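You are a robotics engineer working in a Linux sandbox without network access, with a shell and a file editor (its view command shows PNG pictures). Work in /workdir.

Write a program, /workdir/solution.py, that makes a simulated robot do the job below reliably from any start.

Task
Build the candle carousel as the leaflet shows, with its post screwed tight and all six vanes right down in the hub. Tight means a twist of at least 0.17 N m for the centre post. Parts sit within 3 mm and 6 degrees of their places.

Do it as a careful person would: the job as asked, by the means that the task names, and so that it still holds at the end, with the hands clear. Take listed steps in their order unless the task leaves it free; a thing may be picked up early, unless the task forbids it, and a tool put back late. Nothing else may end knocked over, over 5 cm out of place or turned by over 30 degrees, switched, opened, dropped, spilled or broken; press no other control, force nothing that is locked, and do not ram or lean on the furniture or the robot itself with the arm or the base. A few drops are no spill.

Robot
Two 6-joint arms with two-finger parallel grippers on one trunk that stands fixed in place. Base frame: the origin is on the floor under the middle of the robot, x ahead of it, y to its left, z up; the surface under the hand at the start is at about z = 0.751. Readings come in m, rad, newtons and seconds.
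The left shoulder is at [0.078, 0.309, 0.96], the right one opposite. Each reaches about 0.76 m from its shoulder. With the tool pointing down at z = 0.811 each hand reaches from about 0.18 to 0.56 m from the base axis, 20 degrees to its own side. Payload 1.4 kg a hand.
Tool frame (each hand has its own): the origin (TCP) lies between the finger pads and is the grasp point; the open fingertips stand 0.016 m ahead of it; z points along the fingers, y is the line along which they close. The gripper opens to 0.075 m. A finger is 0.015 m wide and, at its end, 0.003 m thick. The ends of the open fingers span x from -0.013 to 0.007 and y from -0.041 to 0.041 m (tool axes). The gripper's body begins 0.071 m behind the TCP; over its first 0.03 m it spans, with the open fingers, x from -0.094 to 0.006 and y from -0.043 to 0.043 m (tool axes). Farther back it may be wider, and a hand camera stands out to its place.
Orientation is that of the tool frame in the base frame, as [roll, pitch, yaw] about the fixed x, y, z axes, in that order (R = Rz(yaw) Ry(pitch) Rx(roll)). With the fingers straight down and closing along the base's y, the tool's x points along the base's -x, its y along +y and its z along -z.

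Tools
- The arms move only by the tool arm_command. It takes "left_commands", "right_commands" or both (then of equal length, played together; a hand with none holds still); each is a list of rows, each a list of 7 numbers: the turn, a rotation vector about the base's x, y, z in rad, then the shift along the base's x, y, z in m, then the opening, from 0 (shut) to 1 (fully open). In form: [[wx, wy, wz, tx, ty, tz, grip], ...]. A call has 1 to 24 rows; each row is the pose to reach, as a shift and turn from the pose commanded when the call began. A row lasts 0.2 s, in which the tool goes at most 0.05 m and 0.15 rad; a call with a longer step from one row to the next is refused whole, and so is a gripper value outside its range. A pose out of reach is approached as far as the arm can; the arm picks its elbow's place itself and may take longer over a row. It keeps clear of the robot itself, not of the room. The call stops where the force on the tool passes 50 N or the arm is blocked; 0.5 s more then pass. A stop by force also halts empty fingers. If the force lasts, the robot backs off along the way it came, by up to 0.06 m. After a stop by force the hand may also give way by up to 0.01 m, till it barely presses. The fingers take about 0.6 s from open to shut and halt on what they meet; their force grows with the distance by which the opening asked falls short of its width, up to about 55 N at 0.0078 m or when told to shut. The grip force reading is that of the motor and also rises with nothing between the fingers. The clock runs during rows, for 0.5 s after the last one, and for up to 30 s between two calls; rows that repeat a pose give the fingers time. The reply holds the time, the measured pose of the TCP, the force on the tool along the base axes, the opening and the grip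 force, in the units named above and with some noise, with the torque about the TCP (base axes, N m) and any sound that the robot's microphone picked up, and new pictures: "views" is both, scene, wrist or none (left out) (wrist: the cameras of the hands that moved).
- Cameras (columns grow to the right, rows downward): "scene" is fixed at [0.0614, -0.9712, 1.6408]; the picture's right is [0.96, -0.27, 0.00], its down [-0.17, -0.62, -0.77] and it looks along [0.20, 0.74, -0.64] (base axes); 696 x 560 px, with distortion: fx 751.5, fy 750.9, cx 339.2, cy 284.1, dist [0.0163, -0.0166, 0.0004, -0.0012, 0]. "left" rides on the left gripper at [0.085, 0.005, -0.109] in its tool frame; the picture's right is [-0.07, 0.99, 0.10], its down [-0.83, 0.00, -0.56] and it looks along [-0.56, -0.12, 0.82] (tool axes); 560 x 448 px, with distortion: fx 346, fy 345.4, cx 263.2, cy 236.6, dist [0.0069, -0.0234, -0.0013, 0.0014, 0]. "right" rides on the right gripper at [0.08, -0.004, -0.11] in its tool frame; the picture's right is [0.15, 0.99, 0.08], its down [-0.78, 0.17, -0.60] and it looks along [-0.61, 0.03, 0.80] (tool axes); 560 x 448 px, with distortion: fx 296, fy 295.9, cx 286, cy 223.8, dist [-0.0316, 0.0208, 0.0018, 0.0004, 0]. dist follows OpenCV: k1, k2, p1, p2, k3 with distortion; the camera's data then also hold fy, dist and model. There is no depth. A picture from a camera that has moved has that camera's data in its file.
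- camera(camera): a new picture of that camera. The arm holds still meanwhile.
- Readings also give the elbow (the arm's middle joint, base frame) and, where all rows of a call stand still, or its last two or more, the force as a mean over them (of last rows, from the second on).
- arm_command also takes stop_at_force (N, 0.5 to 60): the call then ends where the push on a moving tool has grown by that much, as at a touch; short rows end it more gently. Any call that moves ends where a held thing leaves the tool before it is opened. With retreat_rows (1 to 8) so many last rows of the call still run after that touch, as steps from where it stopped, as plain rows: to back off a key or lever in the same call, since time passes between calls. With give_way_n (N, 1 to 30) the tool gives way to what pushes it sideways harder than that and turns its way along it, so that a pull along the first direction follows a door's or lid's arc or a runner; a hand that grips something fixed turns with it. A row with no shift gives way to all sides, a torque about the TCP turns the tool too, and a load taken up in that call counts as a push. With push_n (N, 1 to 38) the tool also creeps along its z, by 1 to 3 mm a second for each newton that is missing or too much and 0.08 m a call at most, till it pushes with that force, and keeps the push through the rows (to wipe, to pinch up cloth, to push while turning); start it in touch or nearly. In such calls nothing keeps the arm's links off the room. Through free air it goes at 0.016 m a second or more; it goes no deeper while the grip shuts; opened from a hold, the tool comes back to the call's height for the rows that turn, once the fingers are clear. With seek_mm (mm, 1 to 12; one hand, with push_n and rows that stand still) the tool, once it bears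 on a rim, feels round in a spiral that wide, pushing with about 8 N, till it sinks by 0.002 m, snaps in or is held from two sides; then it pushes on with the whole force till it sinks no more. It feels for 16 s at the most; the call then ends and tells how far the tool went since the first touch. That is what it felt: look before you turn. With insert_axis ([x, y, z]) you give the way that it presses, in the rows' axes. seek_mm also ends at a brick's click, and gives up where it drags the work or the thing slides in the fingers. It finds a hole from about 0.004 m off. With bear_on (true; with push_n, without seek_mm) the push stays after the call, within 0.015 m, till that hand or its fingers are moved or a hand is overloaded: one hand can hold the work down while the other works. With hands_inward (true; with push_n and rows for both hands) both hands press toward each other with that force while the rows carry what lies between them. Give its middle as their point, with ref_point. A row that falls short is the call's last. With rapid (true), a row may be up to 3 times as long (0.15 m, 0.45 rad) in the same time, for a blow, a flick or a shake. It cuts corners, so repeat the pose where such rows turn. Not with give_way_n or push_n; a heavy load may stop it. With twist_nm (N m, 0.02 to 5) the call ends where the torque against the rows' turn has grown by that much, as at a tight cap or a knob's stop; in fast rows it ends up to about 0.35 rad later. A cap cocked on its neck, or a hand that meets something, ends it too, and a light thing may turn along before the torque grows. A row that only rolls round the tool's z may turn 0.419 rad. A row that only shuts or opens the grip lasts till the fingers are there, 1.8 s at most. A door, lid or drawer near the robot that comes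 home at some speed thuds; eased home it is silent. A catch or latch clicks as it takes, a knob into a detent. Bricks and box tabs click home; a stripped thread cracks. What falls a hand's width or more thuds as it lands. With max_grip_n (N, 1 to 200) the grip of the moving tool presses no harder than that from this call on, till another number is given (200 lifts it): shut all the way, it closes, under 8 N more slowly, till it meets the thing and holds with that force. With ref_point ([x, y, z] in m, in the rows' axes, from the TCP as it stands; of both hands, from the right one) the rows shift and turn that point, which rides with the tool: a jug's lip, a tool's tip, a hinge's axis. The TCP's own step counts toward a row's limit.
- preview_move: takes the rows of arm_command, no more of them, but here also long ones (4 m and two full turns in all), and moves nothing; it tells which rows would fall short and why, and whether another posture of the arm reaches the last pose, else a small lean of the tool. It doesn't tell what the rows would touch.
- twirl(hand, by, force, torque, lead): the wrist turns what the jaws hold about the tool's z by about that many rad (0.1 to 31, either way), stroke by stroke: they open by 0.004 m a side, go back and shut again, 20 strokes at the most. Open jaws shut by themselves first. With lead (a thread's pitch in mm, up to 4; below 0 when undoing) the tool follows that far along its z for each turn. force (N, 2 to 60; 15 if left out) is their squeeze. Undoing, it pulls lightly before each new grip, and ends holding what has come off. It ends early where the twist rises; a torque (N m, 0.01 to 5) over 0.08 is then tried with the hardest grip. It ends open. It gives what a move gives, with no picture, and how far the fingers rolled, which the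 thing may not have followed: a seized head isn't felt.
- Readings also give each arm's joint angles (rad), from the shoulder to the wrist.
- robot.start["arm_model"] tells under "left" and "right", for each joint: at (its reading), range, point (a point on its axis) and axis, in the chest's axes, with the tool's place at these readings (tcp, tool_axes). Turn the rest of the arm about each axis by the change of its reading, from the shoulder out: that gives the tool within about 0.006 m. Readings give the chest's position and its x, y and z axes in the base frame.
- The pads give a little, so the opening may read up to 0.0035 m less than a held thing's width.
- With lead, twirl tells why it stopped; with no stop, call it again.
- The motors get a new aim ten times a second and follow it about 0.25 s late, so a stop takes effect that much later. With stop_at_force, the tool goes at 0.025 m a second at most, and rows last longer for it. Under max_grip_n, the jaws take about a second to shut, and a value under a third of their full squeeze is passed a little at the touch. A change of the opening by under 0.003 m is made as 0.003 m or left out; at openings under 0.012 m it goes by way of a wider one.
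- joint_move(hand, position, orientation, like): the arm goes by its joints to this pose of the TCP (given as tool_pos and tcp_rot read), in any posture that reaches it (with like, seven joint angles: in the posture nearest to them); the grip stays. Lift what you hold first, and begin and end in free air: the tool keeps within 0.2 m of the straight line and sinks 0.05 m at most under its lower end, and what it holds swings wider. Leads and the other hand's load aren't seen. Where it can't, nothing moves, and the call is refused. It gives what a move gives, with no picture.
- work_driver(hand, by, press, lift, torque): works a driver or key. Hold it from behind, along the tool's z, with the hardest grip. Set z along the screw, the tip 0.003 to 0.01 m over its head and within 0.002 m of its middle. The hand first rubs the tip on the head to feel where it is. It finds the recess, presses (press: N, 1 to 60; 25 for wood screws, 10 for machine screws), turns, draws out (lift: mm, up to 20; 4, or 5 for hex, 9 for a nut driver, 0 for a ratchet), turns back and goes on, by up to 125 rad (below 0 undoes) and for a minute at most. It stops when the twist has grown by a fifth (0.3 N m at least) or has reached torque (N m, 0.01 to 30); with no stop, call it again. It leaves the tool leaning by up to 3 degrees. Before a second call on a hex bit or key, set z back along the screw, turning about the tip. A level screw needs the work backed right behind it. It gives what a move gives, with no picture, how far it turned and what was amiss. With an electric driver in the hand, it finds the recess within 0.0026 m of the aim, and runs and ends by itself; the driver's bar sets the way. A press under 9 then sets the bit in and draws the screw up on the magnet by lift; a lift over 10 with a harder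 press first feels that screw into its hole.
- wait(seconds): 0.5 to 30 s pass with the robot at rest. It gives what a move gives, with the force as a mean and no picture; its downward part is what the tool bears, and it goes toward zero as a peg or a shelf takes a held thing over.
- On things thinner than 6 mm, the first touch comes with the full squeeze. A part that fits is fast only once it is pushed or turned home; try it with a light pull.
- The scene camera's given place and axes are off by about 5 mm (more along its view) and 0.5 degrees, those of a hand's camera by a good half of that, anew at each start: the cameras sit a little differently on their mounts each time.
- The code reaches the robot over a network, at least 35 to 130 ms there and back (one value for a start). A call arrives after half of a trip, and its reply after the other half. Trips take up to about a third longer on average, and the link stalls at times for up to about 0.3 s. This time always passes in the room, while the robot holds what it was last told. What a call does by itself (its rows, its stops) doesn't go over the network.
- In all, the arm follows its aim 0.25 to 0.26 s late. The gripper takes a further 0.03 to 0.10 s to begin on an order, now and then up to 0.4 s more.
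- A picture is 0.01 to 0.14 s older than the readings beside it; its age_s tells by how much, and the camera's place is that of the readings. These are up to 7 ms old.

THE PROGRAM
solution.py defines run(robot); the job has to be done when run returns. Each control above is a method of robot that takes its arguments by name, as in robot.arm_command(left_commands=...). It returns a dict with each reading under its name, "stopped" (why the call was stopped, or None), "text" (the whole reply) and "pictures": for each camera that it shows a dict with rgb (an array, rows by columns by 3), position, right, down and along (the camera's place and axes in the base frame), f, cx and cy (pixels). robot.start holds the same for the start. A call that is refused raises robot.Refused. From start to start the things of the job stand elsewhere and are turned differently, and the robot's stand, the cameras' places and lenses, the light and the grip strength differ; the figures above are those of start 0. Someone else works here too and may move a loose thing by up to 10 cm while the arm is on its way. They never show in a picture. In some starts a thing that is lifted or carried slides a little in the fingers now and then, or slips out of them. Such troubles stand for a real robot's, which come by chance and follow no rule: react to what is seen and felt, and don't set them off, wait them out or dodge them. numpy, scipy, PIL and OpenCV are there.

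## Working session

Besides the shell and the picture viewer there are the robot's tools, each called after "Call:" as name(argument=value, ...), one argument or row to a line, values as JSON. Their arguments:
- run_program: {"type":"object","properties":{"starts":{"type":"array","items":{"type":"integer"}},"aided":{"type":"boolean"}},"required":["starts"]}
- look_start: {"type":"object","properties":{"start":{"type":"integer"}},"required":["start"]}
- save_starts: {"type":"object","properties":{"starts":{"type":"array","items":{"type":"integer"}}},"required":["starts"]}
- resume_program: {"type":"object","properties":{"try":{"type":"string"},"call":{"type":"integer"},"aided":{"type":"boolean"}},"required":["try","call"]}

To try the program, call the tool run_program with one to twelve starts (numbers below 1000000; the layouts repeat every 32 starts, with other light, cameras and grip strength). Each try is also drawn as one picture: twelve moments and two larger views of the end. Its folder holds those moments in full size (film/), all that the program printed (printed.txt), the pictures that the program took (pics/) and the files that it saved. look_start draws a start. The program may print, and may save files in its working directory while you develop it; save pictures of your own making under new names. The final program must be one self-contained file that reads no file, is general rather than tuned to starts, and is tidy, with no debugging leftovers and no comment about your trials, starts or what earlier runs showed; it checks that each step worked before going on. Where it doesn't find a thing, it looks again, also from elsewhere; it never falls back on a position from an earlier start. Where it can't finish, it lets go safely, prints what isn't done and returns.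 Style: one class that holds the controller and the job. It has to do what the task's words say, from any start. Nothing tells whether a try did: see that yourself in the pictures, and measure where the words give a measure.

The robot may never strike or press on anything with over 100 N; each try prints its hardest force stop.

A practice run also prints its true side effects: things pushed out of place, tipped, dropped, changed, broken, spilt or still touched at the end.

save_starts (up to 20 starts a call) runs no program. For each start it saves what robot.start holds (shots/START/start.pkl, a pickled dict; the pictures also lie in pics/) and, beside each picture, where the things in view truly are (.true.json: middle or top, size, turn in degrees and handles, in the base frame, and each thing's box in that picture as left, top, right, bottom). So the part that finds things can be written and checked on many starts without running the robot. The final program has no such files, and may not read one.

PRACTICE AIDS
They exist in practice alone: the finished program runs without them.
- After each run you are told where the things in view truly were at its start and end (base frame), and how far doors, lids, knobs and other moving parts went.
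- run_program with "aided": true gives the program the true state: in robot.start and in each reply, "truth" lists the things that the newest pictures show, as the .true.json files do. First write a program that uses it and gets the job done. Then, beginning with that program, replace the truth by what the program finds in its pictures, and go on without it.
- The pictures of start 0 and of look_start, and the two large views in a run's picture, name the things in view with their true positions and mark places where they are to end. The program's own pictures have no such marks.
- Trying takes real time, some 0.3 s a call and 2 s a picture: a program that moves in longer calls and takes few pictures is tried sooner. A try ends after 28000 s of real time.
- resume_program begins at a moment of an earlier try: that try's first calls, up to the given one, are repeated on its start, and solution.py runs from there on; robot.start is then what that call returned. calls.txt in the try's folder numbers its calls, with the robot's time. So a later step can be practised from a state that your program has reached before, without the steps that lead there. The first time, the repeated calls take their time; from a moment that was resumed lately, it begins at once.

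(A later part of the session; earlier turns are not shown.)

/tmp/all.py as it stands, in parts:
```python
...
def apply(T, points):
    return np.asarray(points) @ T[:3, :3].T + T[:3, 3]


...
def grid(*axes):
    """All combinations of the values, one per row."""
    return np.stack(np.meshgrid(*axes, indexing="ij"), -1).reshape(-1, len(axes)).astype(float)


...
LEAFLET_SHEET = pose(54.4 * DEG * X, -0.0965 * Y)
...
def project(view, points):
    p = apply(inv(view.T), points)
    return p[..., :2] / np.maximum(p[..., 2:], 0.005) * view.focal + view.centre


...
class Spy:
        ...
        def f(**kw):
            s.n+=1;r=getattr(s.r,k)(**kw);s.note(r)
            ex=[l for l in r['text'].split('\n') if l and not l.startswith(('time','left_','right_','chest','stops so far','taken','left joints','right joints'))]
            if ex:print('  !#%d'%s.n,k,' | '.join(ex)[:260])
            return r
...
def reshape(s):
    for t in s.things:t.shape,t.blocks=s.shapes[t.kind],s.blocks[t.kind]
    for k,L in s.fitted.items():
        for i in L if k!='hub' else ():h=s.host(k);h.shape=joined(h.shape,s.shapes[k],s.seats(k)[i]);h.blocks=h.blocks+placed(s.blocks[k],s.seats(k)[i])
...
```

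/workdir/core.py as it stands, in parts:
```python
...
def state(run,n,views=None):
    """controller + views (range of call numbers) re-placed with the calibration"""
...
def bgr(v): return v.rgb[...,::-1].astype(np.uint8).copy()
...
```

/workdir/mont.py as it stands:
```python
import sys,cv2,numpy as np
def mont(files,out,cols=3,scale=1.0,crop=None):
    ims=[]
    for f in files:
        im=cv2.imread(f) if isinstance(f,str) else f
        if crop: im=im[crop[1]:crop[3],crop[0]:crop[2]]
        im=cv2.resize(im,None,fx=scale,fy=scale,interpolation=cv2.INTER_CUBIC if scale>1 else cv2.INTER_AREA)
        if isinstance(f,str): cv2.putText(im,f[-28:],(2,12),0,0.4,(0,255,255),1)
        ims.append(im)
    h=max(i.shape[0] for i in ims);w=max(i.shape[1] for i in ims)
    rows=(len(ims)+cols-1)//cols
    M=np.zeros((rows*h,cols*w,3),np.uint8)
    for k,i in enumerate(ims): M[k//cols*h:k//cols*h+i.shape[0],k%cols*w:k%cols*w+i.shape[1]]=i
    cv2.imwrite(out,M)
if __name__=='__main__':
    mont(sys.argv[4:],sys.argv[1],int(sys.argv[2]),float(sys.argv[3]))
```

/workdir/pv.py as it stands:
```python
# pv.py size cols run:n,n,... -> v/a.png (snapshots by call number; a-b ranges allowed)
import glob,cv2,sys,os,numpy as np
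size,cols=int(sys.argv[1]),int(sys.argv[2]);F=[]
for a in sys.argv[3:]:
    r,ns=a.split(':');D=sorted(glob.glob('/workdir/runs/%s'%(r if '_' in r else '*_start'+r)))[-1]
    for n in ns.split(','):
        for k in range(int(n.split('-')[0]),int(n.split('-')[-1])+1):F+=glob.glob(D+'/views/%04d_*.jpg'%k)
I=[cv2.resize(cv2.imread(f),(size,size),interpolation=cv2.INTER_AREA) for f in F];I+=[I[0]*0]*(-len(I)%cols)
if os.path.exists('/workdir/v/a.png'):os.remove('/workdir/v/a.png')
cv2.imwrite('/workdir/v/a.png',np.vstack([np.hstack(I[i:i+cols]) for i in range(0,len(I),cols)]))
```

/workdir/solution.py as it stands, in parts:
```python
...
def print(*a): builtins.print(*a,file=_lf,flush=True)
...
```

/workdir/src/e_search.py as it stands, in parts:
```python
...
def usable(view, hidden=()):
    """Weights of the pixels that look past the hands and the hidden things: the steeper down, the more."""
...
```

```bash
cd /workdir && ./lr 046_start5300 1074 1100 'locate|held' | cut -c1-150 | head -12; ./lr 046_start5161 790 900 'locate|held' | cut -c1-150 | head -32; python3 pv.py 380 4 5300:897,900,973,991,1076 5161:825-836
```

```text
#1076 meas vane h8.2 (0.9 0.0) (0.4 -1.4 -1.3) m0.91 0.82 lag(1.0 -0.1 8.6) F(-2 1 19) w2.9 P-11
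#1079 meas vane h0.1 (1.1 0.2) (1.0 0.0 -1.3) m0.92 0.81 lag(-0.4 0.4 0.8) F(0 0 22) w2.9 P-10
#1085 meas vane h-0.4 (0.2 0.5) (1.1 0.5 -0.4) m0.94 0.81 lag(0.7 -0.5 -1.2) F(-0 0 -2) w13.8 P-10
#1087 CHECKPOINT install vane
#1095 grasp left vane cost 4.1 r0 w4 lean 23 slack 0.71 lag(0.1 -0.1 -0.8) F(-1 -0 -1) w21.8
#1099 seat 0 cost 2.4
#791 seat 0 cost 3.2
#797 meas vane h37.5 (-0.0 -2.1) (-0.4 -1.2 -0.2) m0.94 0.85 lag(-1.2 1.1 2.8) F(-0 -0 -0) w3.2 P-23
#800 meas vane h22.7 (1.8 -0.7) (-0.1 0.2 -0.3) m0.96 0.83 lag(-1.4 0.5 0.1) F(2 -2 0) w3.2 P-23
#810 meas vane h21.4 (-0.0 0.3) (-0.0 0.3 0.1) m0.94 0.83 lag(0.1 -0.4 1.6) F(-0 0 1) w3.2 P-23
#813 meas vane h18.4 (0.2 1.1) (-0.1 -0.6 -0.9) m0.95 0.84 lag(0.1 0.4 4.6) F(-0 0 2) w3.2 P-23
#816 meas vane h18.5 (0.0 1.1) (-0.4 -0.7 -1.4) m0.94 0.82 lag(0.0 0.3 4.5) F(-0 -1 2) w2.9 P-22
#819 meas vane h18.4 (0.1 1.2) (1.1 1.7 -1.1) m0.95 0.83 lag(-2.6 -1.1 16.9) F(-2 0 14) w2.9 P-21
#822 meas vane h18.4 (-0.0 1.3) (1.5 1.4 -1.2) m0.97 0.82 lag(-2.8 -1.2 17.7) F(-4 0 21) w2.9 P-20
#825 meas vane h18.4 (-0.1 1.6) (1.5 1.1 -1.1) m0.96 0.82 lag(-3.4 -0.6 12.1) F(-2 1 26) w2.9 P-19
#828 meas vane h18.3 (-0.2 1.8) (1.9 1.5 -2.1) m0.96 0.83 lag(-2.3 -2.2 17.5) F(-3 2 34) w2.9 P-18
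#831 meas vane h18.3 (-0.3 2.0) (1.9 -0.2 -2.8) m0.97 0.83 lag(-1.4 -2.5 17.0) F(-4 1 36) w2.9 P-15
#834 meas vane h18.4 (-0.6 2.4) (2.7 0.8 -6.3) m0.97 0.83 lag(-2.4 -3.5 17.7) F(-3 2 41) w2.9 P-9
#839 meas vane h27.1 (-0.4 1.3) (2.9 1.2 -9.3) m0.94 0.86 lag(-0.2 1.2 -2.2) F(-0 0 -0) w2.9 P-7
Setback: the vane doesn't go into its seat.
#839 at install > push_home
#859 seat 5 cost 3.0
#865 meas vane h36.4 (2.2 -1.0) (-0.6 -0.5 0.9) m0.95 0.93 lag(-0.7 2.5 1.9) F(-0 1 0) w2.9 P-7
#868 meas vane h22.7 (0.0 0.2) (-0.1 0.2 0.2) m0.97 0.94 lag(-0.3 0.2 -0.1) F(1 -2 1) w2.9 P-7
#875 meas vane h20.0 (0.2 -0.4) (-0.0 -0.1 0.0) m0.96 0.94 lag(-0.0 -0.2 -0.4) F(-0 -1 -0) w2.9 P-7
#878 meas vane h17.1 (0.4 -0.1) (-0.7 -0.5 0.1) m0.97 0.93 lag(0.6 0.9 4.1) F(1 -0 1) w2.9 P-7
#881 meas vane h17.1 (0.4 -0.1) (-0.7 -0.5 0.2) m0.96 0.93 lag(0.6 0.9 4.1) F(1 0 1) w2.9 P-7
#884 meas vane h13.2 (0.0 -0.1) (-2.5 -0.7 0.8) m0.97 0.95 lag(-0.8 1.6 11.7) F(-2 2 11) w2.9 P-8
#887 meas vane h10.5 (-0.0 -0.1) (-0.8 0.9 1.2) m0.95 0.95 lag(-1.2 1.0 9.7) F(-2 2 18) w2.9 P-9
#890 meas vane h-0.6 (0.2 -0.1) (-0.2 -0.4 0.4) m0.96 0.95 lag(-1.7 1.5 -0.5) F(-1 -0 21) w2.9 P-9
#896 meas vane h-0.7 (-0.4 0.2) (0.4 -0.3 0.3) m0.87 0.92 lag(0.2 -0.3 -1.4) F(0 0 -1) w13.1 P-9
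#898 CHECKPOINT install vane
#898 try cost 9.5 w46/64 slant 0 at (76 1 -2) lee 0
```

View /workdir/v/a.png

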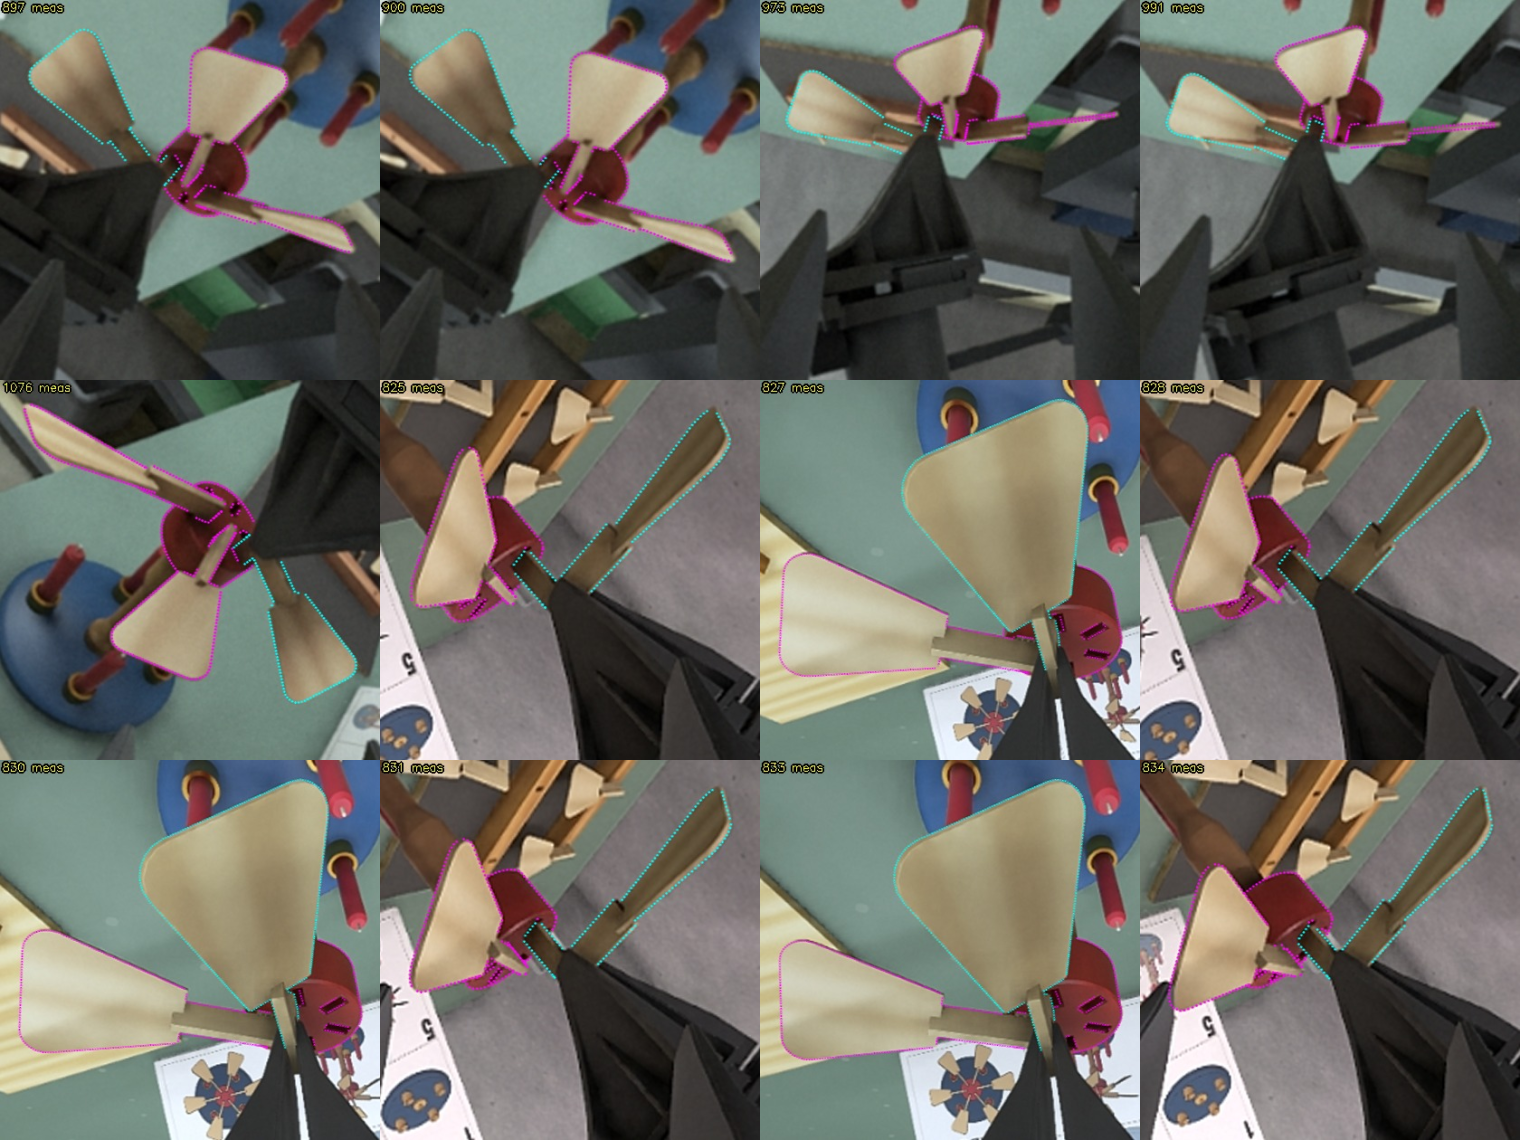

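```bash
cd /workdir && export OMP_NUM_THREADS=1; cat > t3.py <<'E'
from core import *
ims=[]
for D in sorted(glob.glob('runs/046_*')):
    ns=sorted(int(f.split('_')[-1][:-4]) for f in glob.glob(D+'/state_*'))
    s,V,TR=state(os.path.basename(D),ns[1],(0,ns[1]));L=[t for t in s.things if t.kind=='leaflet'][0]
    g=grid(np.linspace(.335,0,250),np.linspace(-.215,.215,320));P=apply(L.T@LEAFLET_SHEET,np.c_[g[:,1],g[:,0],0*g[:,0]]).reshape(250,320,3)
    best=np.zeros((250,320));im=np.zeros((250,320,3),np.uint8)
    for v in V:
        uv=project(v,P).astype(np.float32);w=cv2.remap((usable(v)>0).astype(np.float32),uv[...,0],uv[...,1],cv2.INTER_LINEAR);w=w*w.mean()
        m=w>best;im[m]=cv2.remap(bgr(v),uv[...,0],uv[...,1],cv2.INTER_LINEAR)[m];best=np.maximum(best,w)
    ims.append(im)
cv2.imwrite('v/a.png',np.vstack([np.hstack(ims[i:i+4]) for i in range(0,12,4)]))
E
python3 t3.py
```

```text
(no output)
```

View /workdir/v/a.png

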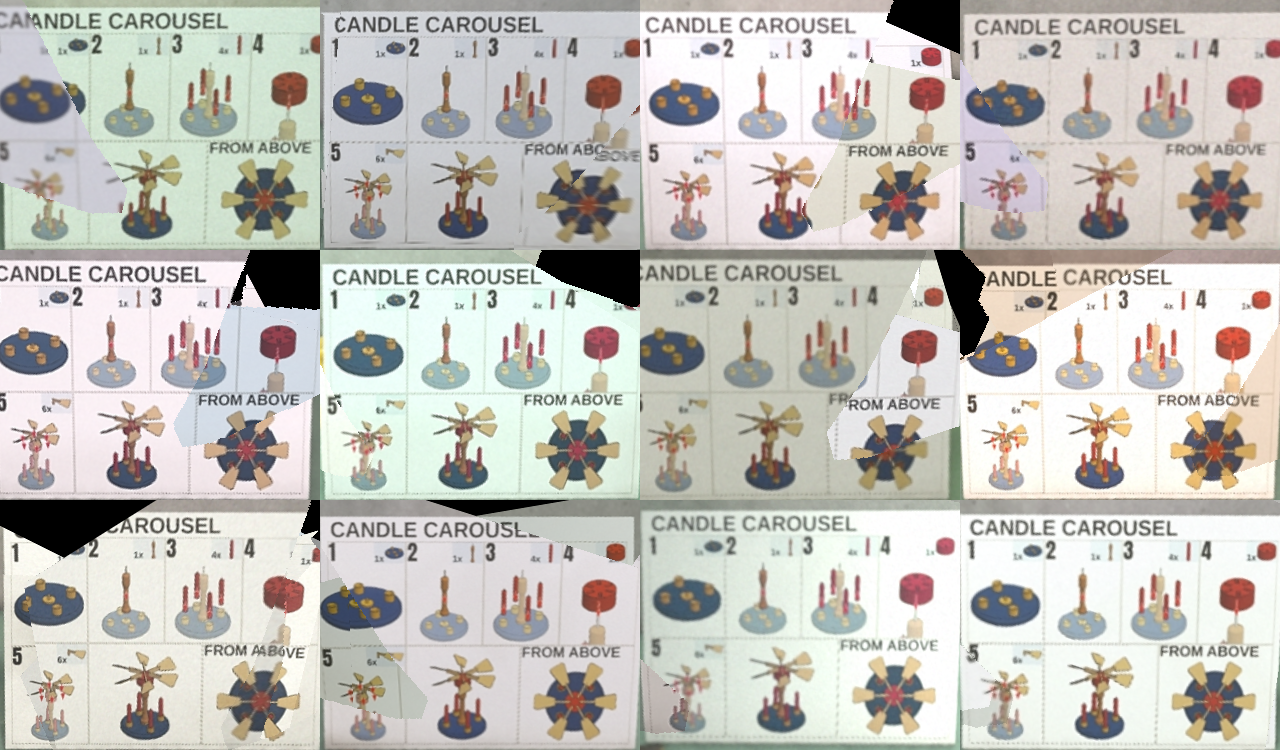

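```bash
cd /workdir && for d in runs/04[56]_*; do echo -n "${d#*start} "; grep -i "tighten" $d/out.txt | tail -1 | cut -c1-130; done; echo; rm -rf runs/046_*/pics runs/046_*/views; python3 fin.py && cp solution.py sol_047.py && rm -rf src_047 && cp -r src src_047 && grep -n -E "open\(|import|truth|pickle|print\(" solution.py && python3 -c "import solution"
```

```text
4000 #340 t681 tighten (0.54 0.56)
4034 #426 t805 tighten (0.52 0.49 0.57)
4070 #364 t685 tighten (0.13 0.20 0.34 0.36 0.42 0.44)
4107 #455 t862 tighten (0.20 0.26 0.32 0.23 0.16 0.20 0.36 0.27 0.21 0.25 0.28 0.29 0.30 0.31 0.26 0.18 0.23 0.27 0.34)
4146 #363 t724 tighten (0.57)
4181 #441 t850 tighten (0.31 0.48 0.55)
4214 #367 t747 tighten (0.47 0.53 0.61)
4248 #359 t693 tighten (0.10 0.18 0.31 0.25 0.21 0.13 0.21 0.22 0.15 0.10 0.20 0.18 0.20 0.25 0.22 0.23 0.24 0.30 0.26 0.23)
4282 #387 t745 tighten (0.42 0.51 0.53 0.51)
4316 #486 t906 tighten (0.14 0.49 0.53 0.55)
5025 #375 t728 tighten (0.14 0.23 0.27 0.24 0.14 0.05 0.08 0.18 0.20 0.09 0.14 0.23 0.22 0.20 0.23 0.32 0.25 0.27 0.28 0.21)
5059 #407 t784 tighten (0.39 0.41 0.38 0.45)
5093 #347 t666 tighten (0.26 0.39 0.66)
5127 #372 t734 tighten (0.21 0.34 0.30 0.24 0.18 0.28 0.35 0.23 0.15 0.22 0.36)
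5161 #365 t742 tighten (0.26 0.32 0.23 0.27 0.34 0.36 0.32)
5196 #399 t765 tighten (0.15 0.17 0.17 0.26 0.34 0.28 0.33 0.27 0.30 0.30 0.19 0.18 0.26 0.21 0.16 0.19 0.18 0.19 0.20 0.24)
5231 #411 t817 tighten (0.53 0.69)
5265 #432 t841 tighten (0.19 0.36 0.36 0.29 0.20 0.26 0.28 0.33 0.23 0.26 0.31)
5300 #490 t979 tighten (0.17 0.24 0.24 0.39 0.37 0.46 0.37)
5337 #392 t774 tighten (0.55 0.66)
5371 5406 #374 t775 tighten (0.70)

unused evidence {'layer'}
2079 lines 112909 chars
7:import cv2
8:import numpy as np
9:from numpy.linalg import inv, norm
10:from scipy import ndimage
11:from scipy.optimize import least_squares
12:from scipy.spatial import ConvexHull
13:from scipy.spatial.transform import Rotation
14:from scipy.stats import theilslopes
2052:                print(f"Setback: {why}.")
2061:                print(f"The hands aren't clear yet: {why}.")
2070:            print("The carousel is built.")
2073:            print("Not done. Still to fit:", ", ".join(f"{count} {kind}" for kind, count in left.items() if count))
```

Call:
run_program(
  starts=[6402,6436,6470,6504,6538,6573,6608,6643,6679,6715],
)

```text
start 6402: the program ran to its end; ended at 2398 s after 1250 calls; force stops 1, the hardest at 50 N; side effects: none; picture: runs/047_start6402/film.png
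truly, at the start (base frame, m): carousel base middle [0.472, 0.139, 0.756], turned 142.0 degrees; thin red candle middle [0.391, -0.097, 0.792], turned -115.0 degrees; thin red candle middle [0.39, -0.143, 0.792], turned 149.0 degrees; thin red candle middle [0.389, -0.189, 0.792], turned -179.0 degrees; thin red candle middle [0.388, -0.235, 0.792], turned -38.0 degrees; vane hub middle [0.52, -0.156, 0.763], turned -79.0 degrees; wooden vane middle [0.406, 0.501, 0.77], turned -109.0 degrees; wooden vane middle [0.48, 0.475, 0.77], turned -109.0 degrees; wooden vane middle [0.554, 0.449, 0.77], turned -109.0 degrees; wooden vane middle [0.367, 0.389, 0.77], turned -109.0 degrees; wooden vane middle [0.44, 0.338, 0.761], turned 72.0 degrees; wooden vane middle [0.516, 0.338, 0.77], turned -109.0 degrees; centre post middle [0.504, -0.207, 0.824], turned -90.0 degrees; vane board middle [0.46, 0.417, 0.756], turned -109.0 degrees; carousel post board middle [0.468, -0.168, 0.754], turned -91.0 degrees
truly, at the end (base frame, m): carousel base middle [0.392, 0.056, 0.756], turned 108.0 degrees; thin red candle middle [0.37, 0.013, 0.794], turned -28.0 degrees; thin red candle middle [0.349, 0.078, 0.794], turned -102.0 degrees; thin red candle middle [0.414, 0.098, 0.794], turned -18.0 degrees; vane hub middle [0.392, 0.056, 0.9], turned 147.0 degrees; wooden vane middle [0.437, 0.027, 0.915], turned -32.0 degrees; wooden vane middle [0.439, 0.081, 0.914], turned 28.0 degrees; wooden vane middle [0.346, 0.085, 0.911], turned 148.0 degrees; wooden vane middle [0.39, 0.002, 0.913], turned -91.0 degrees; wooden vane middle [0.395, 0.109, 0.912], turned 86.0 degrees; wooden vane middle [0.344, 0.031, 0.911], turned -152.0 degrees; centre post middle [0.392, 0.056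, 0.834], turned 5.0 degrees; vane board middle [0.46, 0.417, 0.756], turned -109.0 degrees; carousel post board middle [0.468, -0.168, 0.754], turned -91.0 degrees
Setback: stopped in row 11 (left hand): the force on the tool passed its limit at 50 N (the readings are from after the stop); the commanded pose is now the measured one.
Setback: the vane isn't where it was seen.
The carousel is built.

start 6436: the program ran to its end; ended at 2409 s after 1194 calls; force stops 0; side effects: none; picture: runs/047_start6436/film.png
truly, at the start (base frame, m): carousel base middle [0.441, 0.127, 0.759], turned -36.0 degrees; thin red candle middle [0.399, -0.064, 0.798], turned 121.0 degrees; thin red candle middle [0.4, -0.115, 0.798], turned 119.0 degrees; thin red candle middle [0.401, -0.167, 0.798], turned -18.0 degrees; thin red candle middle [0.401, -0.219, 0.798], turned 158.0 degrees; vane hub middle [0.508, -0.053, 0.766], turned 14.0 degrees; wooden vane middle [0.311, 0.487, 0.754], turned -18.0 degrees; wooden vane middle [0.424, 0.504, 0.775], turned -82.0 degrees; wooden vane middle [0.511, 0.517, 0.775], turned -82.0 degrees; wooden vane middle [0.3, 0.325, 0.759], turned 134.0 degrees; wooden vane middle [0.459, 0.344, 0.758], turned -90.0 degrees; wooden vane middle [0.564, 0.386, 0.76], turned -111.0 degrees; centre post middle [0.573, -0.178, 0.834], turned 128.0 degrees; vane board middle [0.434, 0.437, 0.758], turned -82.0 degrees; carousel post board middle [0.488, -0.14, 0.756], turned -89.0 degrees; carousel leaflet middle [0.725, 0.185, 0.874], turned -84.0 degrees
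truly, at the end (base frame, m): carousel base middle [0.389, 0.097, 0.759], turned -123.0 degrees; thin red candle middle [0.336, 0.085, 0.802], turned 168.0 degrees; thin red candle middle [0.4, 0.044, 0.802], turned -165.0 degrees; thin red candle middle [0.378, 0.149, 0.802], turned 17.0 degrees; thin red candle middle [0.441, 0.108, 0.802], turned -47.0 degrees; vane hub middle [0.388, 0.097, 0.92], turned 158.0 degrees; wooden vane middle [0.341, 0.06, 0.933], turned -142.0 degrees; wooden vane middle [0.443, 0.074, 0.936], turned -22.0 degrees; wooden vane middle [0.396, 0.038, 0.935], turned -82.0 degrees; wooden vane middle [0.435, 0.134, 0.935], turned 38.0 degrees; wooden vane middle [0.38, 0.156, 0.932], turned 98.0 degrees; wooden vane middle [0.332, 0.119, 0.931], turned 158.0 degrees; centre post middle [0.389, 0.097, 0.846], turned -160.0 degrees; vane board middle [0.433, 0.437, 0.758], turned -81.0 degrees; carousel post board middle [0.488, -0.14, 0.756], turned -89.0 degrees
Setback: the fingers don't get round the vane.
The carousel is built.

start 6470: the program ran to its end; ended at 1926 s after 1012 calls; force stops 0; side effects: none; picture: runs/047_start6470/film.png
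truly, at the start (base frame, m): carousel base middle [0.444, -0.045, 0.768], turned 27.0 degrees; thin red candle middle [0.377, -0.223, 0.808], turned 127.0 degrees; thin red candle middle [0.375, -0.274, 0.808], turned -94.0 degrees; thin red candle middle [0.373, -0.326, 0.808], turned -132.0 degrees; thin red candle middle [0.371, -0.377, 0.808], turned -69.0 degrees; vane hub middle [0.501, -0.225, 0.775], turned -34.0 degrees; wooden vane middle [0.359, 0.325, 0.784], turned -81.0 degrees; wooden vane middle [0.446, 0.339, 0.784], turned -81.0 degrees; wooden vane middle [0.533, 0.353, 0.784], turned -81.0 degrees; wooden vane middle [0.38, 0.195, 0.784], turned -81.0 degrees; wooden vane middle [0.467, 0.209, 0.784], turned -81.0 degrees; wooden vane middle [0.553, 0.223, 0.784], turned -81.0 degrees; centre post middle [0.51, -0.35, 0.843], turned -58.0 degrees; mould half middle [0.385, -0.571, 0.802], turned -77.0 degrees; wick pin middle [0.399, 0.532, 0.81], turned 118.0 degrees; vane board middle [0.457, 0.272, 0.767], turned -81.0 degrees
truly, at the end (base frame, m): carousel base middle [0.389, -0.017, 0.768], turned 19.0 degrees; thin red candle middle [0.365, -0.066, 0.811], turned -114.0 degrees; thin red candle middle [0.438, -0.041, 0.811], turned 66.0 degrees; thin red candle middle [0.341, 0.007, 0.811], turned -113.0 degrees; thin red candle middle [0.414, 0.031, 0.811], turned -40.0 degrees; vane hub middle [0.389, -0.017, 0.929], turned -18.0 degrees; wooden vane middle [0.344, -0.057, 0.943], turned -139.0 degrees; wooden vane middle [0.377, 0.042, 0.942], turned 102.0 degrees; wooden vane middle [0.332, 0.002, 0.942], turned 162.0 degrees; wooden vane middle [0.446, -0.037, 0.943], turned -19.0 degrees; wooden vane middle [0.402, -0.076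, 0.943], turned -78.0 degrees; wooden vane middle [0.434, 0.023, 0.943], turned 41.0 degrees; centre post middle [0.389, -0.017, 0.855], turned 42.0 degrees; vane board middle [0.456, 0.272, 0.767], turned -81.0 degrees; carousel post board middle [0.462, -0.304, 0.765], turned -92.0 degrees; wick pin middle [0.399, 0.532, 0.81], turned 118.0 degrees
Setback: the left arm can't reach where it has to go.
The carousel is built.

start 6504: the program ran to its end; ended at 2674 s after 1315 calls; force stops 0; side effects: none; picture: runs/047_start6504/film.png
truly, at the start (base frame, m): carousel base middle [0.54, 0.143, 0.764], turned 39.0 degrees; thin red candle middle [0.483, -0.094, 0.803], turned -152.0 degrees; thin red candle middle [0.493, -0.143, 0.803], turned -52.0 degrees; thin red candle middle [0.503, -0.193, 0.803], turned 65.0 degrees; thin red candle middle [0.513, -0.243, 0.803], turned 18.0 degrees; vane hub middle [0.613, -0.098, 0.771], turned 145.0 degrees; wooden vane middle [0.449, 0.488, 0.779], turned -92.0 degrees; wooden vane middle [0.535, 0.485, 0.779], turned -92.0 degrees; wooden vane middle [0.739, 0.48, 0.758], turned -109.0 degrees; wooden vane middle [0.412, 0.349, 0.759], turned -41.0 degrees; wooden vane middle [0.53, 0.355, 0.779], turned -92.0 degrees; wooden vane middle [0.617, 0.352, 0.779], turned -92.0 degrees; centre post middle [0.656, -0.195, 0.838], turned -166.0 degrees; vane board middle [0.532, 0.418, 0.763], turned -92.0 degrees; black bag middle [0.181, 0.917, 0.945], its own corners [[0.067, 0.711, 0.945], [0.329, 0.735, 0.947], [0.293, 1.133, 0.945], [0.031, 1.109, 0.945]], 100% lying open; mould half middle [0.68, -0.418, 0.8], turned 117.0 degrees
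truly, at the end (base frame, m): carousel base middle [0.482, 0.098, 0.764], turned -33.0 degrees; thin red candle middle [0.47, 0.149, 0.806], turned 144.0 degrees; thin red candle middle [0.43, 0.086, 0.806], turned -37.0 degrees; thin red candle middle [0.492, 0.046, 0.806], turned 130.0 degrees; thin red candle middle [0.533, 0.109, 0.806], turned 145.0 degrees; vane hub middle [0.482, 0.098, 0.922], turned 103.0 degrees; wooden vane middle [0.468, 0.155, 0.938], turned 103.0 degrees; wooden vane middle [0.426, 0.114, 0.938], turned 163.0 degrees; wooden vane middle [0.539, 0.08, 0.933], turned -17.0 degrees; wooden vane middle [0.439, 0.057, 0.936], turned -136.0 degrees; wooden vane middle [0.495, 0.04, 0.934], turned -77.0 degrees; wooden vane middle [0.525, 0.138, 0.936], turned 44.0 degrees; centre post middle [0.482, 0.098, 0.849], turned -46.0 degrees; vane board middle [0.532, 0.418, 0.763], turned -92.0 degrees; carousel post board middle [0.583, -0.151, 0.761], turned -79.0 degrees; mould half middle [0.68, -0.418, 0.8], turned 117.0 degrees
Setback: the vane sticks.
Setback: the vane sticks.
The carousel is built.

start 6538: the program ran to its end; ended at 2191 s after 1123 calls; force stops 0; side effects: none; picture: runs/047_start6538/film.png
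truly, at the start (base frame, m): carousel base middle [0.496, -0.016, 0.765], turned 140.0 degrees; thin red candle middle [0.348, -0.228, 0.805], turned -100.0 degrees; thin red candle middle [0.349, -0.28, 0.805], turned -132.0 degrees; thin red candle middle [0.349, -0.331, 0.805], turned 7.0 degrees; thin red candle middle [0.35, -0.383, 0.805], turned -160.0 degrees; vane hub middle [0.472, -0.236, 0.773], turned 35.0 degrees; wooden vane middle [0.415, 0.306, 0.781], turned -91.0 degrees; wooden vane middle [0.503, 0.304, 0.781], turned -91.0 degrees; wooden vane middle [0.591, 0.303, 0.781], turned -91.0 degrees; wooden vane middle [0.413, 0.174, 0.781], turned -91.0 degrees; wooden vane middle [0.509, 0.141, 0.767], turned -60.0 degrees; wooden vane middle [0.589, 0.171, 0.781], turned -91.0 degrees; centre post middle [0.513, -0.365, 0.841], turned 88.0 degrees; carousel post board middle [0.437, -0.304, 0.763], turned -89.0 degrees; vane board middle [0.502, 0.236, 0.765], turned -91.0 degrees
truly, at the end (base frame, m): carousel base middle [0.399, -0.001, 0.765], turned 93.0 degrees; thin red candle middle [0.364, -0.041, 0.808], turned 13.0 degrees; thin red candle middle [0.439, -0.036, 0.808], turned 39.0 degrees; thin red candle middle [0.359, 0.035, 0.808], turned 27.0 degrees; thin red candle middle [0.434, 0.04, 0.808], turned -128.0 degrees; vane hub middle [0.399, 0.0, 0.927], turned -16.0 degrees; wooden vane middle [0.385, 0.058, 0.937], turned 103.0 degrees; wooden vane middle [0.442, 0.041, 0.941], turned 44.0 degrees; wooden vane middle [0.456, -0.016, 0.943], turned -15.0 degrees; wooden vane middle [0.355, -0.041, 0.939], turned -136.0 degrees; wooden vane middle [0.413, -0.058, 0.944], turned -76.0 degrees; wooden vane middle [0.341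, 0.017, 0.937], turned 163.0 degrees; centre post middle [0.399, -0.001, 0.852], turned 111.0 degrees; carousel post board middle [0.437, -0.304, 0.763], turned -89.0 degrees; vane board middle [0.501, 0.236, 0.765], turned -91.0 degrees; wick pin middle [0.413, -0.562, 0.806], turned 136.0 degrees
The carousel is built.

start 6573: the program ran to its end; ended at 2020 s after 1054 calls; force stops 0; side effects: none; picture: runs/047_start6573/film.png
truly, at the start (base frame, m): carousel base middle [0.409, 0.075, 0.776], turned 2.0 degrees; thin red candle middle [0.389, -0.119, 0.812], turned 16.0 degrees; thin red candle middle [0.385, -0.166, 0.812], turned 20.0 degrees; thin red candle middle [0.38, -0.213, 0.812], turned -112.0 degrees; thin red candle middle [0.375, -0.26, 0.812], turned -51.0 degrees; vane hub middle [0.523, -0.139, 0.783], turned 178.0 degrees; wooden vane middle [0.379, 0.459, 0.79], turned -96.0 degrees; wooden vane middle [0.459, 0.451, 0.79], turned -96.0 degrees; wooden vane middle [0.6, 0.44, 0.776], turned -41.0 degrees; wooden vane middle [0.305, 0.301, 0.771], turned -5.0 degrees; wooden vane middle [0.435, 0.258, 0.771], turned 75.0 degrees; wooden vane middle [0.527, 0.322, 0.79], turned -96.0 degrees; centre post middle [0.52, -0.255, 0.845], turned 83.0 degrees; mould half middle [0.385, 0.65, 0.806], turned 170.0 degrees; vane board middle [0.453, 0.389, 0.775], turned -96.0 degrees; carousel post board middle [0.462, -0.198, 0.774], turned -96.0 degrees
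truly, at the end (base frame, m): carousel base middle [0.398, 0.025, 0.776], turned -135.0 degrees; thin red candle middle [0.349, 0.025, 0.815], turned 55.0 degrees; thin red candle middle [0.398, -0.024, 0.815], turned 101.0 degrees; thin red candle middle [0.398, 0.074, 0.815], turned -152.0 degrees; thin red candle middle [0.448, 0.025, 0.815], turned 124.0 degrees; vane hub middle [0.398, 0.025, 0.924], turned 95.0 degrees; wooden vane middle [0.393, 0.08, 0.936], turned 94.0 degrees; wooden vane middle [0.442, 0.057, 0.938], turned 35.0 degrees; wooden vane middle [0.348, 0.048, 0.934], turned 155.0 degrees; wooden vane middle [0.447, 0.001, 0.938], turned -25.0 degrees; wooden vane middle [0.352, -0.006, 0.935], turned -145.0 degrees; wooden vane middle [0.402, -0.03, 0.937], turned -85.0 degrees; centre post middle [0.398, 0.025, 0.856], turned 42.0 degrees; vane board middle [0.453, 0.389, 0.775], turned -96.0 degrees; carousel post board middle [0.462, -0.198, 0.774], turned -96.0 degrees; mould half middle [0.385, 0.65, 0.806], turned 170.0 degrees
The carousel is built.

start 6608: the program ran to its end; ended at 2357 s after 1260 calls; force stops 0; side effects: none; picture: runs/047_start6608/film.png
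truly, at the start (base frame, m): carousel base middle [0.501, 0.126, 0.775], turned -31.0 degrees; thin red candle middle [0.368, -0.115, 0.815], turned 50.0 degrees; thin red candle middle [0.379, -0.165, 0.815], turned -99.0 degrees; thin red candle middle [0.39, -0.215, 0.815], turned -51.0 degrees; thin red candle middle [0.401, -0.266, 0.815], turned 73.0 degrees; vane hub middle [0.529, -0.055, 0.783], turned -123.0 degrees; wooden vane middle [0.335, 0.448, 0.784], turned 46.0 degrees; wooden vane middle [0.44, 0.461, 0.791], turned -86.0 degrees; wooden vane middle [0.527, 0.467, 0.791], turned -86.0 degrees; wooden vane middle [0.361, 0.323, 0.791], turned -86.0 degrees; wooden vane middle [0.449, 0.329, 0.791], turned -86.0 degrees; wooden vane middle [0.536, 0.335, 0.791], turned -86.0 degrees; centre post middle [0.523, -0.196, 0.851], turned -73.0 degrees; wick pin middle [0.441, -0.447, 0.82], turned -131.0 degrees; vane board middle [0.444, 0.392, 0.775], turned -86.0 degrees; carousel post board middle [0.47, -0.171, 0.773], turned -78.0 degrees
truly, at the end (base frame, m): carousel base middle [0.372, 0.052, 0.775], turned -15.0 degrees; thin red candle middle [0.325, 0.025, 0.818], turned 142.0 degrees; thin red candle middle [0.399, 0.006, 0.818], turned 27.0 degrees; thin red candle middle [0.419, 0.079, 0.818], turned -123.0 degrees; vane hub middle [0.372, 0.052, 0.936], turned 63.0 degrees; wooden vane middle [0.433, 0.054, 0.947], turned 2.0 degrees; wooden vane middle [0.345, -0.002, 0.95], turned -118.0 degrees; wooden vane middle [0.405, 0.001, 0.948], turned -57.0 degrees; wooden vane middle [0.341, 0.102, 0.952], turned 122.0 degrees; wooden vane middle [0.313, 0.049, 0.952], turned -177.0 degrees; wooden vane middle [0.4, 0.105, 0.95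], turned 63.0 degrees; centre post middle [0.372, 0.052, 0.862], turned -32.0 degrees; vane board middle [0.444, 0.392, 0.775], turned -86.0 degrees; wick pin middle [0.441, -0.447, 0.82], turned -131.0 degrees; carousel post board middle [0.47, -0.172, 0.773], turned -78.0 degrees; mould half middle [0.619, -0.419, 0.807], turned -45.0 degrees
Setback: the vane isn't where it was seen.
Setback: the vane isn't where it was seen.
Setback: the vane isn't where it was seen.
The carousel is built.

start 6643: the program ran to its end; ended at 2910 s after 1401 calls; force stops 0; side effects: none; picture: runs/047_start6643/film.png
truly, at the start (base frame, m): carousel base middle [0.519, -0.101, 0.767], turned -80.0 degrees; thin red candle middle [0.474, -0.314, 0.807], turned -139.0 degrees; thin red candle middle [0.476, -0.366, 0.807], turned -11.0 degrees; thin red candle middle [0.478, -0.417, 0.807], turned -102.0 degrees; thin red candle middle [0.48, -0.469, 0.807], turned 96.0 degrees; vane hub middle [0.558, -0.292, 0.774], turned -172.0 degrees; wooden vane middle [0.504, 0.271, 0.783], turned -94.0 degrees; wooden vane middle [0.591, 0.265, 0.783], turned -94.0 degrees; wooden vane middle [0.679, 0.258, 0.783], turned -94.0 degrees; wooden vane middle [0.494, 0.14, 0.783], turned -94.0 degrees; wooden vane middle [0.574, 0.1, 0.762], turned 74.0 degrees; wooden vane middle [0.669, 0.126, 0.783], turned -94.0 degrees; centre post middle [0.625, -0.43, 0.842], turned -147.0 degrees; mould half middle [0.554, 0.458, 0.799], turned -177.0 degrees; black bag middle [0.334, 0.753, 0.948], its own corners [[0.186, 0.57, 0.948], [0.448, 0.548, 0.95], [0.483, 0.946, 0.947], [0.221, 0.968, 0.947]], 100% lying open; candle pack middle [0.046, 0.671, 0.971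], turned -6.0 degrees
truly, at the end (base frame, m): carousel base middle [0.476, -0.091, 0.767], turned -155.0 degrees; thin red candle middle [0.458, -0.141, 0.81], turned -68.0 degrees; thin red candle middle [0.527, -0.109, 0.81], turned 51.0 degrees; thin red candle middle [0.426, -0.072, 0.81], turned 179.0 degrees; thin red candle middle [0.495, -0.04, 0.81], turned 28.0 degrees; vane hub middle [0.476, -0.091, 0.928], turned 113.0 degrees; wooden vane middle [0.5, -0.146, 0.942], turned -67.0 degrees; wooden vane middle [0.513, -0.043, 0.94], turned 53.0 degrees; wooden vane middle [0.418, -0.083, 0.945], turned 173.0 degrees; wooden vane middle [0.44, -0.138, 0.944], turned -128.0 degrees; wooden vane middle [0.454, -0.035, 0.942], turned 113.0 degrees; wooden vane middle [0.537, -0.099, 0.939], turned -8.0 degrees; centre post middle [0.476, -0.091, 0.854], turned 96.0 degrees; mould half middle [0.554, 0.458, 0.799], turned -177.0 degrees; carousel post board middle [0.564, -0.388, 0.764], turned -88.0 degrees; vane board middle [0.586, 0.196, 0.766], turned -94.0 degrees
Setback: the vane doesn't sit right down.
The carousel is built.

start 6679: the program ran to its end; ended at 3143 s after 1529 calls; force stops 0; side effects: none; picture: runs/047_start6679/film.png
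truly, at the start (base frame, m): carousel base middle [0.502, -0.115, 0.772], turned 170.0 degrees; thin red candle middle [0.414, -0.332, 0.812], turned 37.0 degrees; thin red candle middle [0.421, -0.383, 0.812], turned 170.0 degrees; thin red candle middle [0.428, -0.434, 0.812], turned 158.0 degrees; thin red candle middle [0.435, -0.485, 0.812], turned 174.0 degrees; vane hub middle [0.547, -0.349, 0.78], turned 107.0 degrees; wooden vane middle [0.468, 0.246, 0.773], turned 140.0 degrees; wooden vane middle [0.717, 0.229, 0.771], turned 61.0 degrees; wooden vane middle [0.475, 0.12, 0.788], turned -94.0 degrees; wooden vane middle [0.541, 0.062, 0.768], turned -109.0 degrees; wooden vane middle [0.65, 0.108, 0.788], turned -94.0 degrees; centre post middle [0.584, -0.414, 0.848], turned -65.0 degrees; wick pin middle [0.474, 0.435, 0.815], turned 43.0 degrees; mould half middle [0.402, -0.65, 0.805], turned 39.0 degrees; black bag middle [0.32, 0.743, 0.953], its own corners [[0.166, 0.565, 0.953], [0.428, 0.534, 0.956], [0.474, 0.931, 0.953], [0.212, 0.962, 0.953]], 100% lying open; candle pack middle [0.03, 0.67, 0.976], turned -7.0 degrees
truly, at the end (base frame, m): carousel base middle [0.44, -0.117, 0.772], turned 100.0 degrees; thin red candle middle [0.471, -0.073, 0.815], turned -60.0 degrees; thin red candle middle [0.396, -0.087, 0.815], turned 123.0 degrees; thin red candle middle [0.41, -0.161, 0.815], turned -171.0 degrees; thin red candle middle [0.484, -0.147, 0.815], turned -34.0 degrees; vane hub middle [0.44, -0.117, 0.933], turned 58.0 degrees; wooden vane middle [0.469, -0.17, 0.946], turned -62.0 degrees; wooden vane middle [0.381, -0.114, 0.951], turned 178.0 degrees; wooden vane middle [0.501, -0.118, 0.945], turned -1.0 degrees;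 wooden vane middle [0.409, -0.167, 0.95], turned -122.0 degrees; wooden vane middle [0.473, -0.066, 0.946], turned 57.0 degrees; wooden vane middle [0.413, -0.064, 0.947], turned 118.0 degrees; centre post middle [0.44, -0.117, 0.859], turned 20.0 degrees; carousel post board middle [0.511, -0.397, 0.77], turned -82.0 degrees; wick pin middle [0.474, 0.435, 0.815], turned 43.0 degrees; vane board middle [0.567, 0.177, 0.772], turned -94.0 degrees
Setback: the vane or its seat isn't where it should be.
Setback: the vane doesn't sit right down.
Setback: the vane doesn't sit right down.
The carousel is built.

start 6715: the program ran to its end; ended at 2045 s after 1077 calls; force stops 0; side effects: none; picture: runs/047_start6715/film.png
truly, at the start (base frame, m): carousel base middle [0.471, 0.115, 0.772], turned 62.0 degrees; thin red candle middle [0.371, -0.156, 0.811], turned -99.0 degrees; thin red candle middle [0.383, -0.204, 0.811], turned 132.0 degrees; thin red candle middle [0.395, -0.252, 0.811], turned -13.0 degrees; vane hub middle [0.518, -0.15, 0.779], turned 173.0 degrees; wooden vane middle [0.344, 0.453, 0.768], turned 140.0 degrees; wooden vane middle [0.479, 0.461, 0.788], turned -87.0 degrees; wooden vane middle [0.563, 0.465, 0.788], turned -87.0 degrees; wooden vane middle [0.401, 0.33, 0.788], turned -87.0 degrees; wooden vane middle [0.485, 0.334, 0.788], turned -87.0 degrees; wooden vane middle [0.569, 0.338, 0.788], turned -87.0 degrees; centre post middle [0.563, -0.217, 0.845], turned -148.0 degrees; carousel post board middle [0.471, -0.208, 0.77], turned -76.0 degrees; wick pin middle [0.46, 0.643, 0.812], turned -171.0 degrees; vane board middle [0.482, 0.395, 0.772], turned -87.0 degrees; black bag middle [0.164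, 0.91, 0.954], its own corners [[0.032, 0.715, 0.954], [0.296, 0.714, 0.956], [0.296, 1.114, 0.954], [0.033, 1.114, 0.954]], 100% lying open
truly, at the end (base frame, m): carousel base middle [0.399, 0.016, 0.772], turned -12.0 degrees; thin red candle middle [0.356, -0.013, 0.814], turned 6.0 degrees; thin red candle middle [0.442, 0.044, 0.814], turned -116.0 degrees; vane hub middle [0.399, 0.016, 0.927], turned 101.0 degrees; wooden vane middle [0.387, 0.073, 0.939], turned 101.0 degrees; wooden vane middle [0.442, 0.054, 0.942], turned 41.0 degrees; wooden vane middle [0.344, 0.035, 0.938], turned 161.0 degrees; wooden vane middle [0.355, -0.022, 0.94], turned -139.0 degrees; wooden vane middle [0.409, -0.04, 0.942], turned -79.0 degrees; wooden vane middle [0.453, -0.002, 0.943], turned -19.0 degrees; centre post middle [0.399, 0.016, 0.856], turned -94.0 degrees; vane board middle [0.482, 0.395, 0.772], turned -87.0 degrees; carousel post board middle [0.471, -0.208, 0.77], turned -76.0 degrees; wick pin middle [0.46, 0.643, 0.812], turned -171.0 degrees
The carousel is built.
```

```bash
cd /workdir && cmp solution.py sol_047.py && ls runs/047_start6402 runs/047_start6402/film && cat > t3.py <<'E'
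import numpy as np,cv2,glob
R={6402:([.392,.056,.900],[[.437,.027,.915],[.439,.081,.914],[.346,.085,.911],[.39,.002,.913],[.395,.109,.912],[.344,.031,.911]]),
6436:([.388,.097,.92],[[.341,.06,.933],[.443,.074,.936],[.396,.038,.935],[.435,.134,.935],[.38,.156,.932],[.332,.119,.931]]),
6470:([.389,-.017,.929],[[.344,-.057,.943],[.377,.042,.942],[.332,.002,.942],[.446,-.037,.943],[.402,-.076,.943],[.434,.023,.943]]),
6504:([.482,.098,.922],[[.468,.155,.938],[.426,.114,.938],[.539,.08,.933],[.439,.057,.936],[.495,.04,.934],[.525,.138,.936]]),
6538:([.399,0,.927],[[.385,.058,.937],[.442,.041,.941],[.456,-.016,.943],[.355,-.041,.939],[.413,-.058,.944],[.341,.017,.937]]),
6573:([.398,.025,.924],[[.393,.08,.936],[.442,.057,.938],[.348,.048,.934],[.447,.001,.938],[.352,-.006,.935],[.402,-.03,.937]]),
6608:([.372,.052,.936],[[.433,.054,.947],[.345,-.002,.95],[.405,.001,.948],[.341,.102,.952],[.313,.049,.952],[.4,.105,.95]]),
6643:([.476,-.091,.928],[[.5,-.146,.942],[.513,-.043,.94],[.418,-.083,.945],[.44,-.138,.944],[.454,-.035,.942],[.537,-.099,.939]]),
6679:([.44,-.117,.933],[[.469,-.17,.946],[.381,-.114,.951],[.501,-.118,.945],[.409,-.167,.95],[.473,-.066,.946],[.413,-.064,.947]]),
6715:([.399,.016,.927],[[.387,.073,.939],[.442,.054,.942],[.344,.035,.938],[.355,-.022,.94],[.409,-.04,.942],[.453,-.002,.943]])}
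for k,(h,v) in R.items():
    d=(np.array(v)-h)*1e3;A=np.c_[d[:,:2],np.ones(6)];c=np.linalg.lstsq(A,d[:,2],rcond=None)[0];r=np.hypot(*d[:,:2].T)
    print(k,'tilt %.1f deg, height/radius %.3f, worst off plane %.1f mm, radius spread %.1f mm'%(np.degrees(np.hypot(*c[:2])),c[2]/r.mean(),abs(A@c-d[:,2]).max(),np.ptp(r)))
print(cv2.imread('runs/047_start6402/film.png').shape)
E
python3 t3.py; grep -n -B6 -A3 "wait" runs/047_start6402/calls.txt | head -24; ls runs/047_start6402/pics | wc -l; ls runs/047_start6402/pics | tail -4
```

```text
runs/047_start6402:
calls.txt
film
film.png
pics
printed.txt
solution.py

runs/047_start6402/film:
00_0s.png
01_54s.png
02_129s.png
03_210s.png
04_342s.png
05_533s.png
06_860s.png
07_1062s.png
08_1312s.png
09_1616s.png
10_1989s.png
11_2398s.png
6402 tilt 2.2 deg, height/radius 0.236, worst off plane 0.4 mm, radius spread 1.3 mm
6436 tilt 2.4 deg, height/radius 0.229, worst off plane 0.3 mm, radius spread 0.6 mm
6470 tilt 0.5 deg, height/radius 0.227, worst off plane 0.3 mm, radius spread 0.3 mm
6504 tilt 2.5 deg, height/radius 0.235, worst off plane 0.5 mm, radius spread 1.5 mm
6538 tilt 3.6 deg, height/radius 0.221, worst off plane 0.8 mm, radius spread 1.2 mm
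6573 tilt 2.2 deg, height/radius 0.225, worst off plane 0.3 mm, radius spread 1.1 mm
6608 tilt 2.5 deg, height/radius 0.231, worst off plane 0.5 mm, radius spread 2.2 mm
6643 tilt 2.8 deg, height/radius 0.234, worst off plane 0.4 mm, radius spread 3.0 mm
6679 tilt 2.8 deg, height/radius 0.243, worst off plane 1.2 mm, radius spread 2.2 mm
6715 tilt 2.5 deg, height/radius 0.238, worst off plane 0.3 mm, radius spread 1.4 mm
(1000, 1280, 3)
137-137 261.9 s camera
138-138 263.4 s arm_command
139-139 266.2 s arm_command
140-140 268.9 s arm_command
141-141 271.7 s arm_command
142-142 274.6 s arm_command
143:143 276.7 s wait
144-144 277.4 s joint_move
145-145 280.6 s arm_command
146-146 283.0 s arm_command
--
1112-1112 2091.4 s arm_command
1113-1113 2091.5 s camera
1114-1114 2094.3 s arm_command
1115-1115 2094.4 s camera
1116-1116 2096.4 s arm_command
1117-1117 2096.5 s camera
1118:1118 2098.6 s wait
1119-1119 2101.8 s arm_command
1120-1120 2104.2 s arm_command
1121-1121 2108.0 s arm_command
942
997_right.json
997_right.png
999_left.json
999_left.png
```

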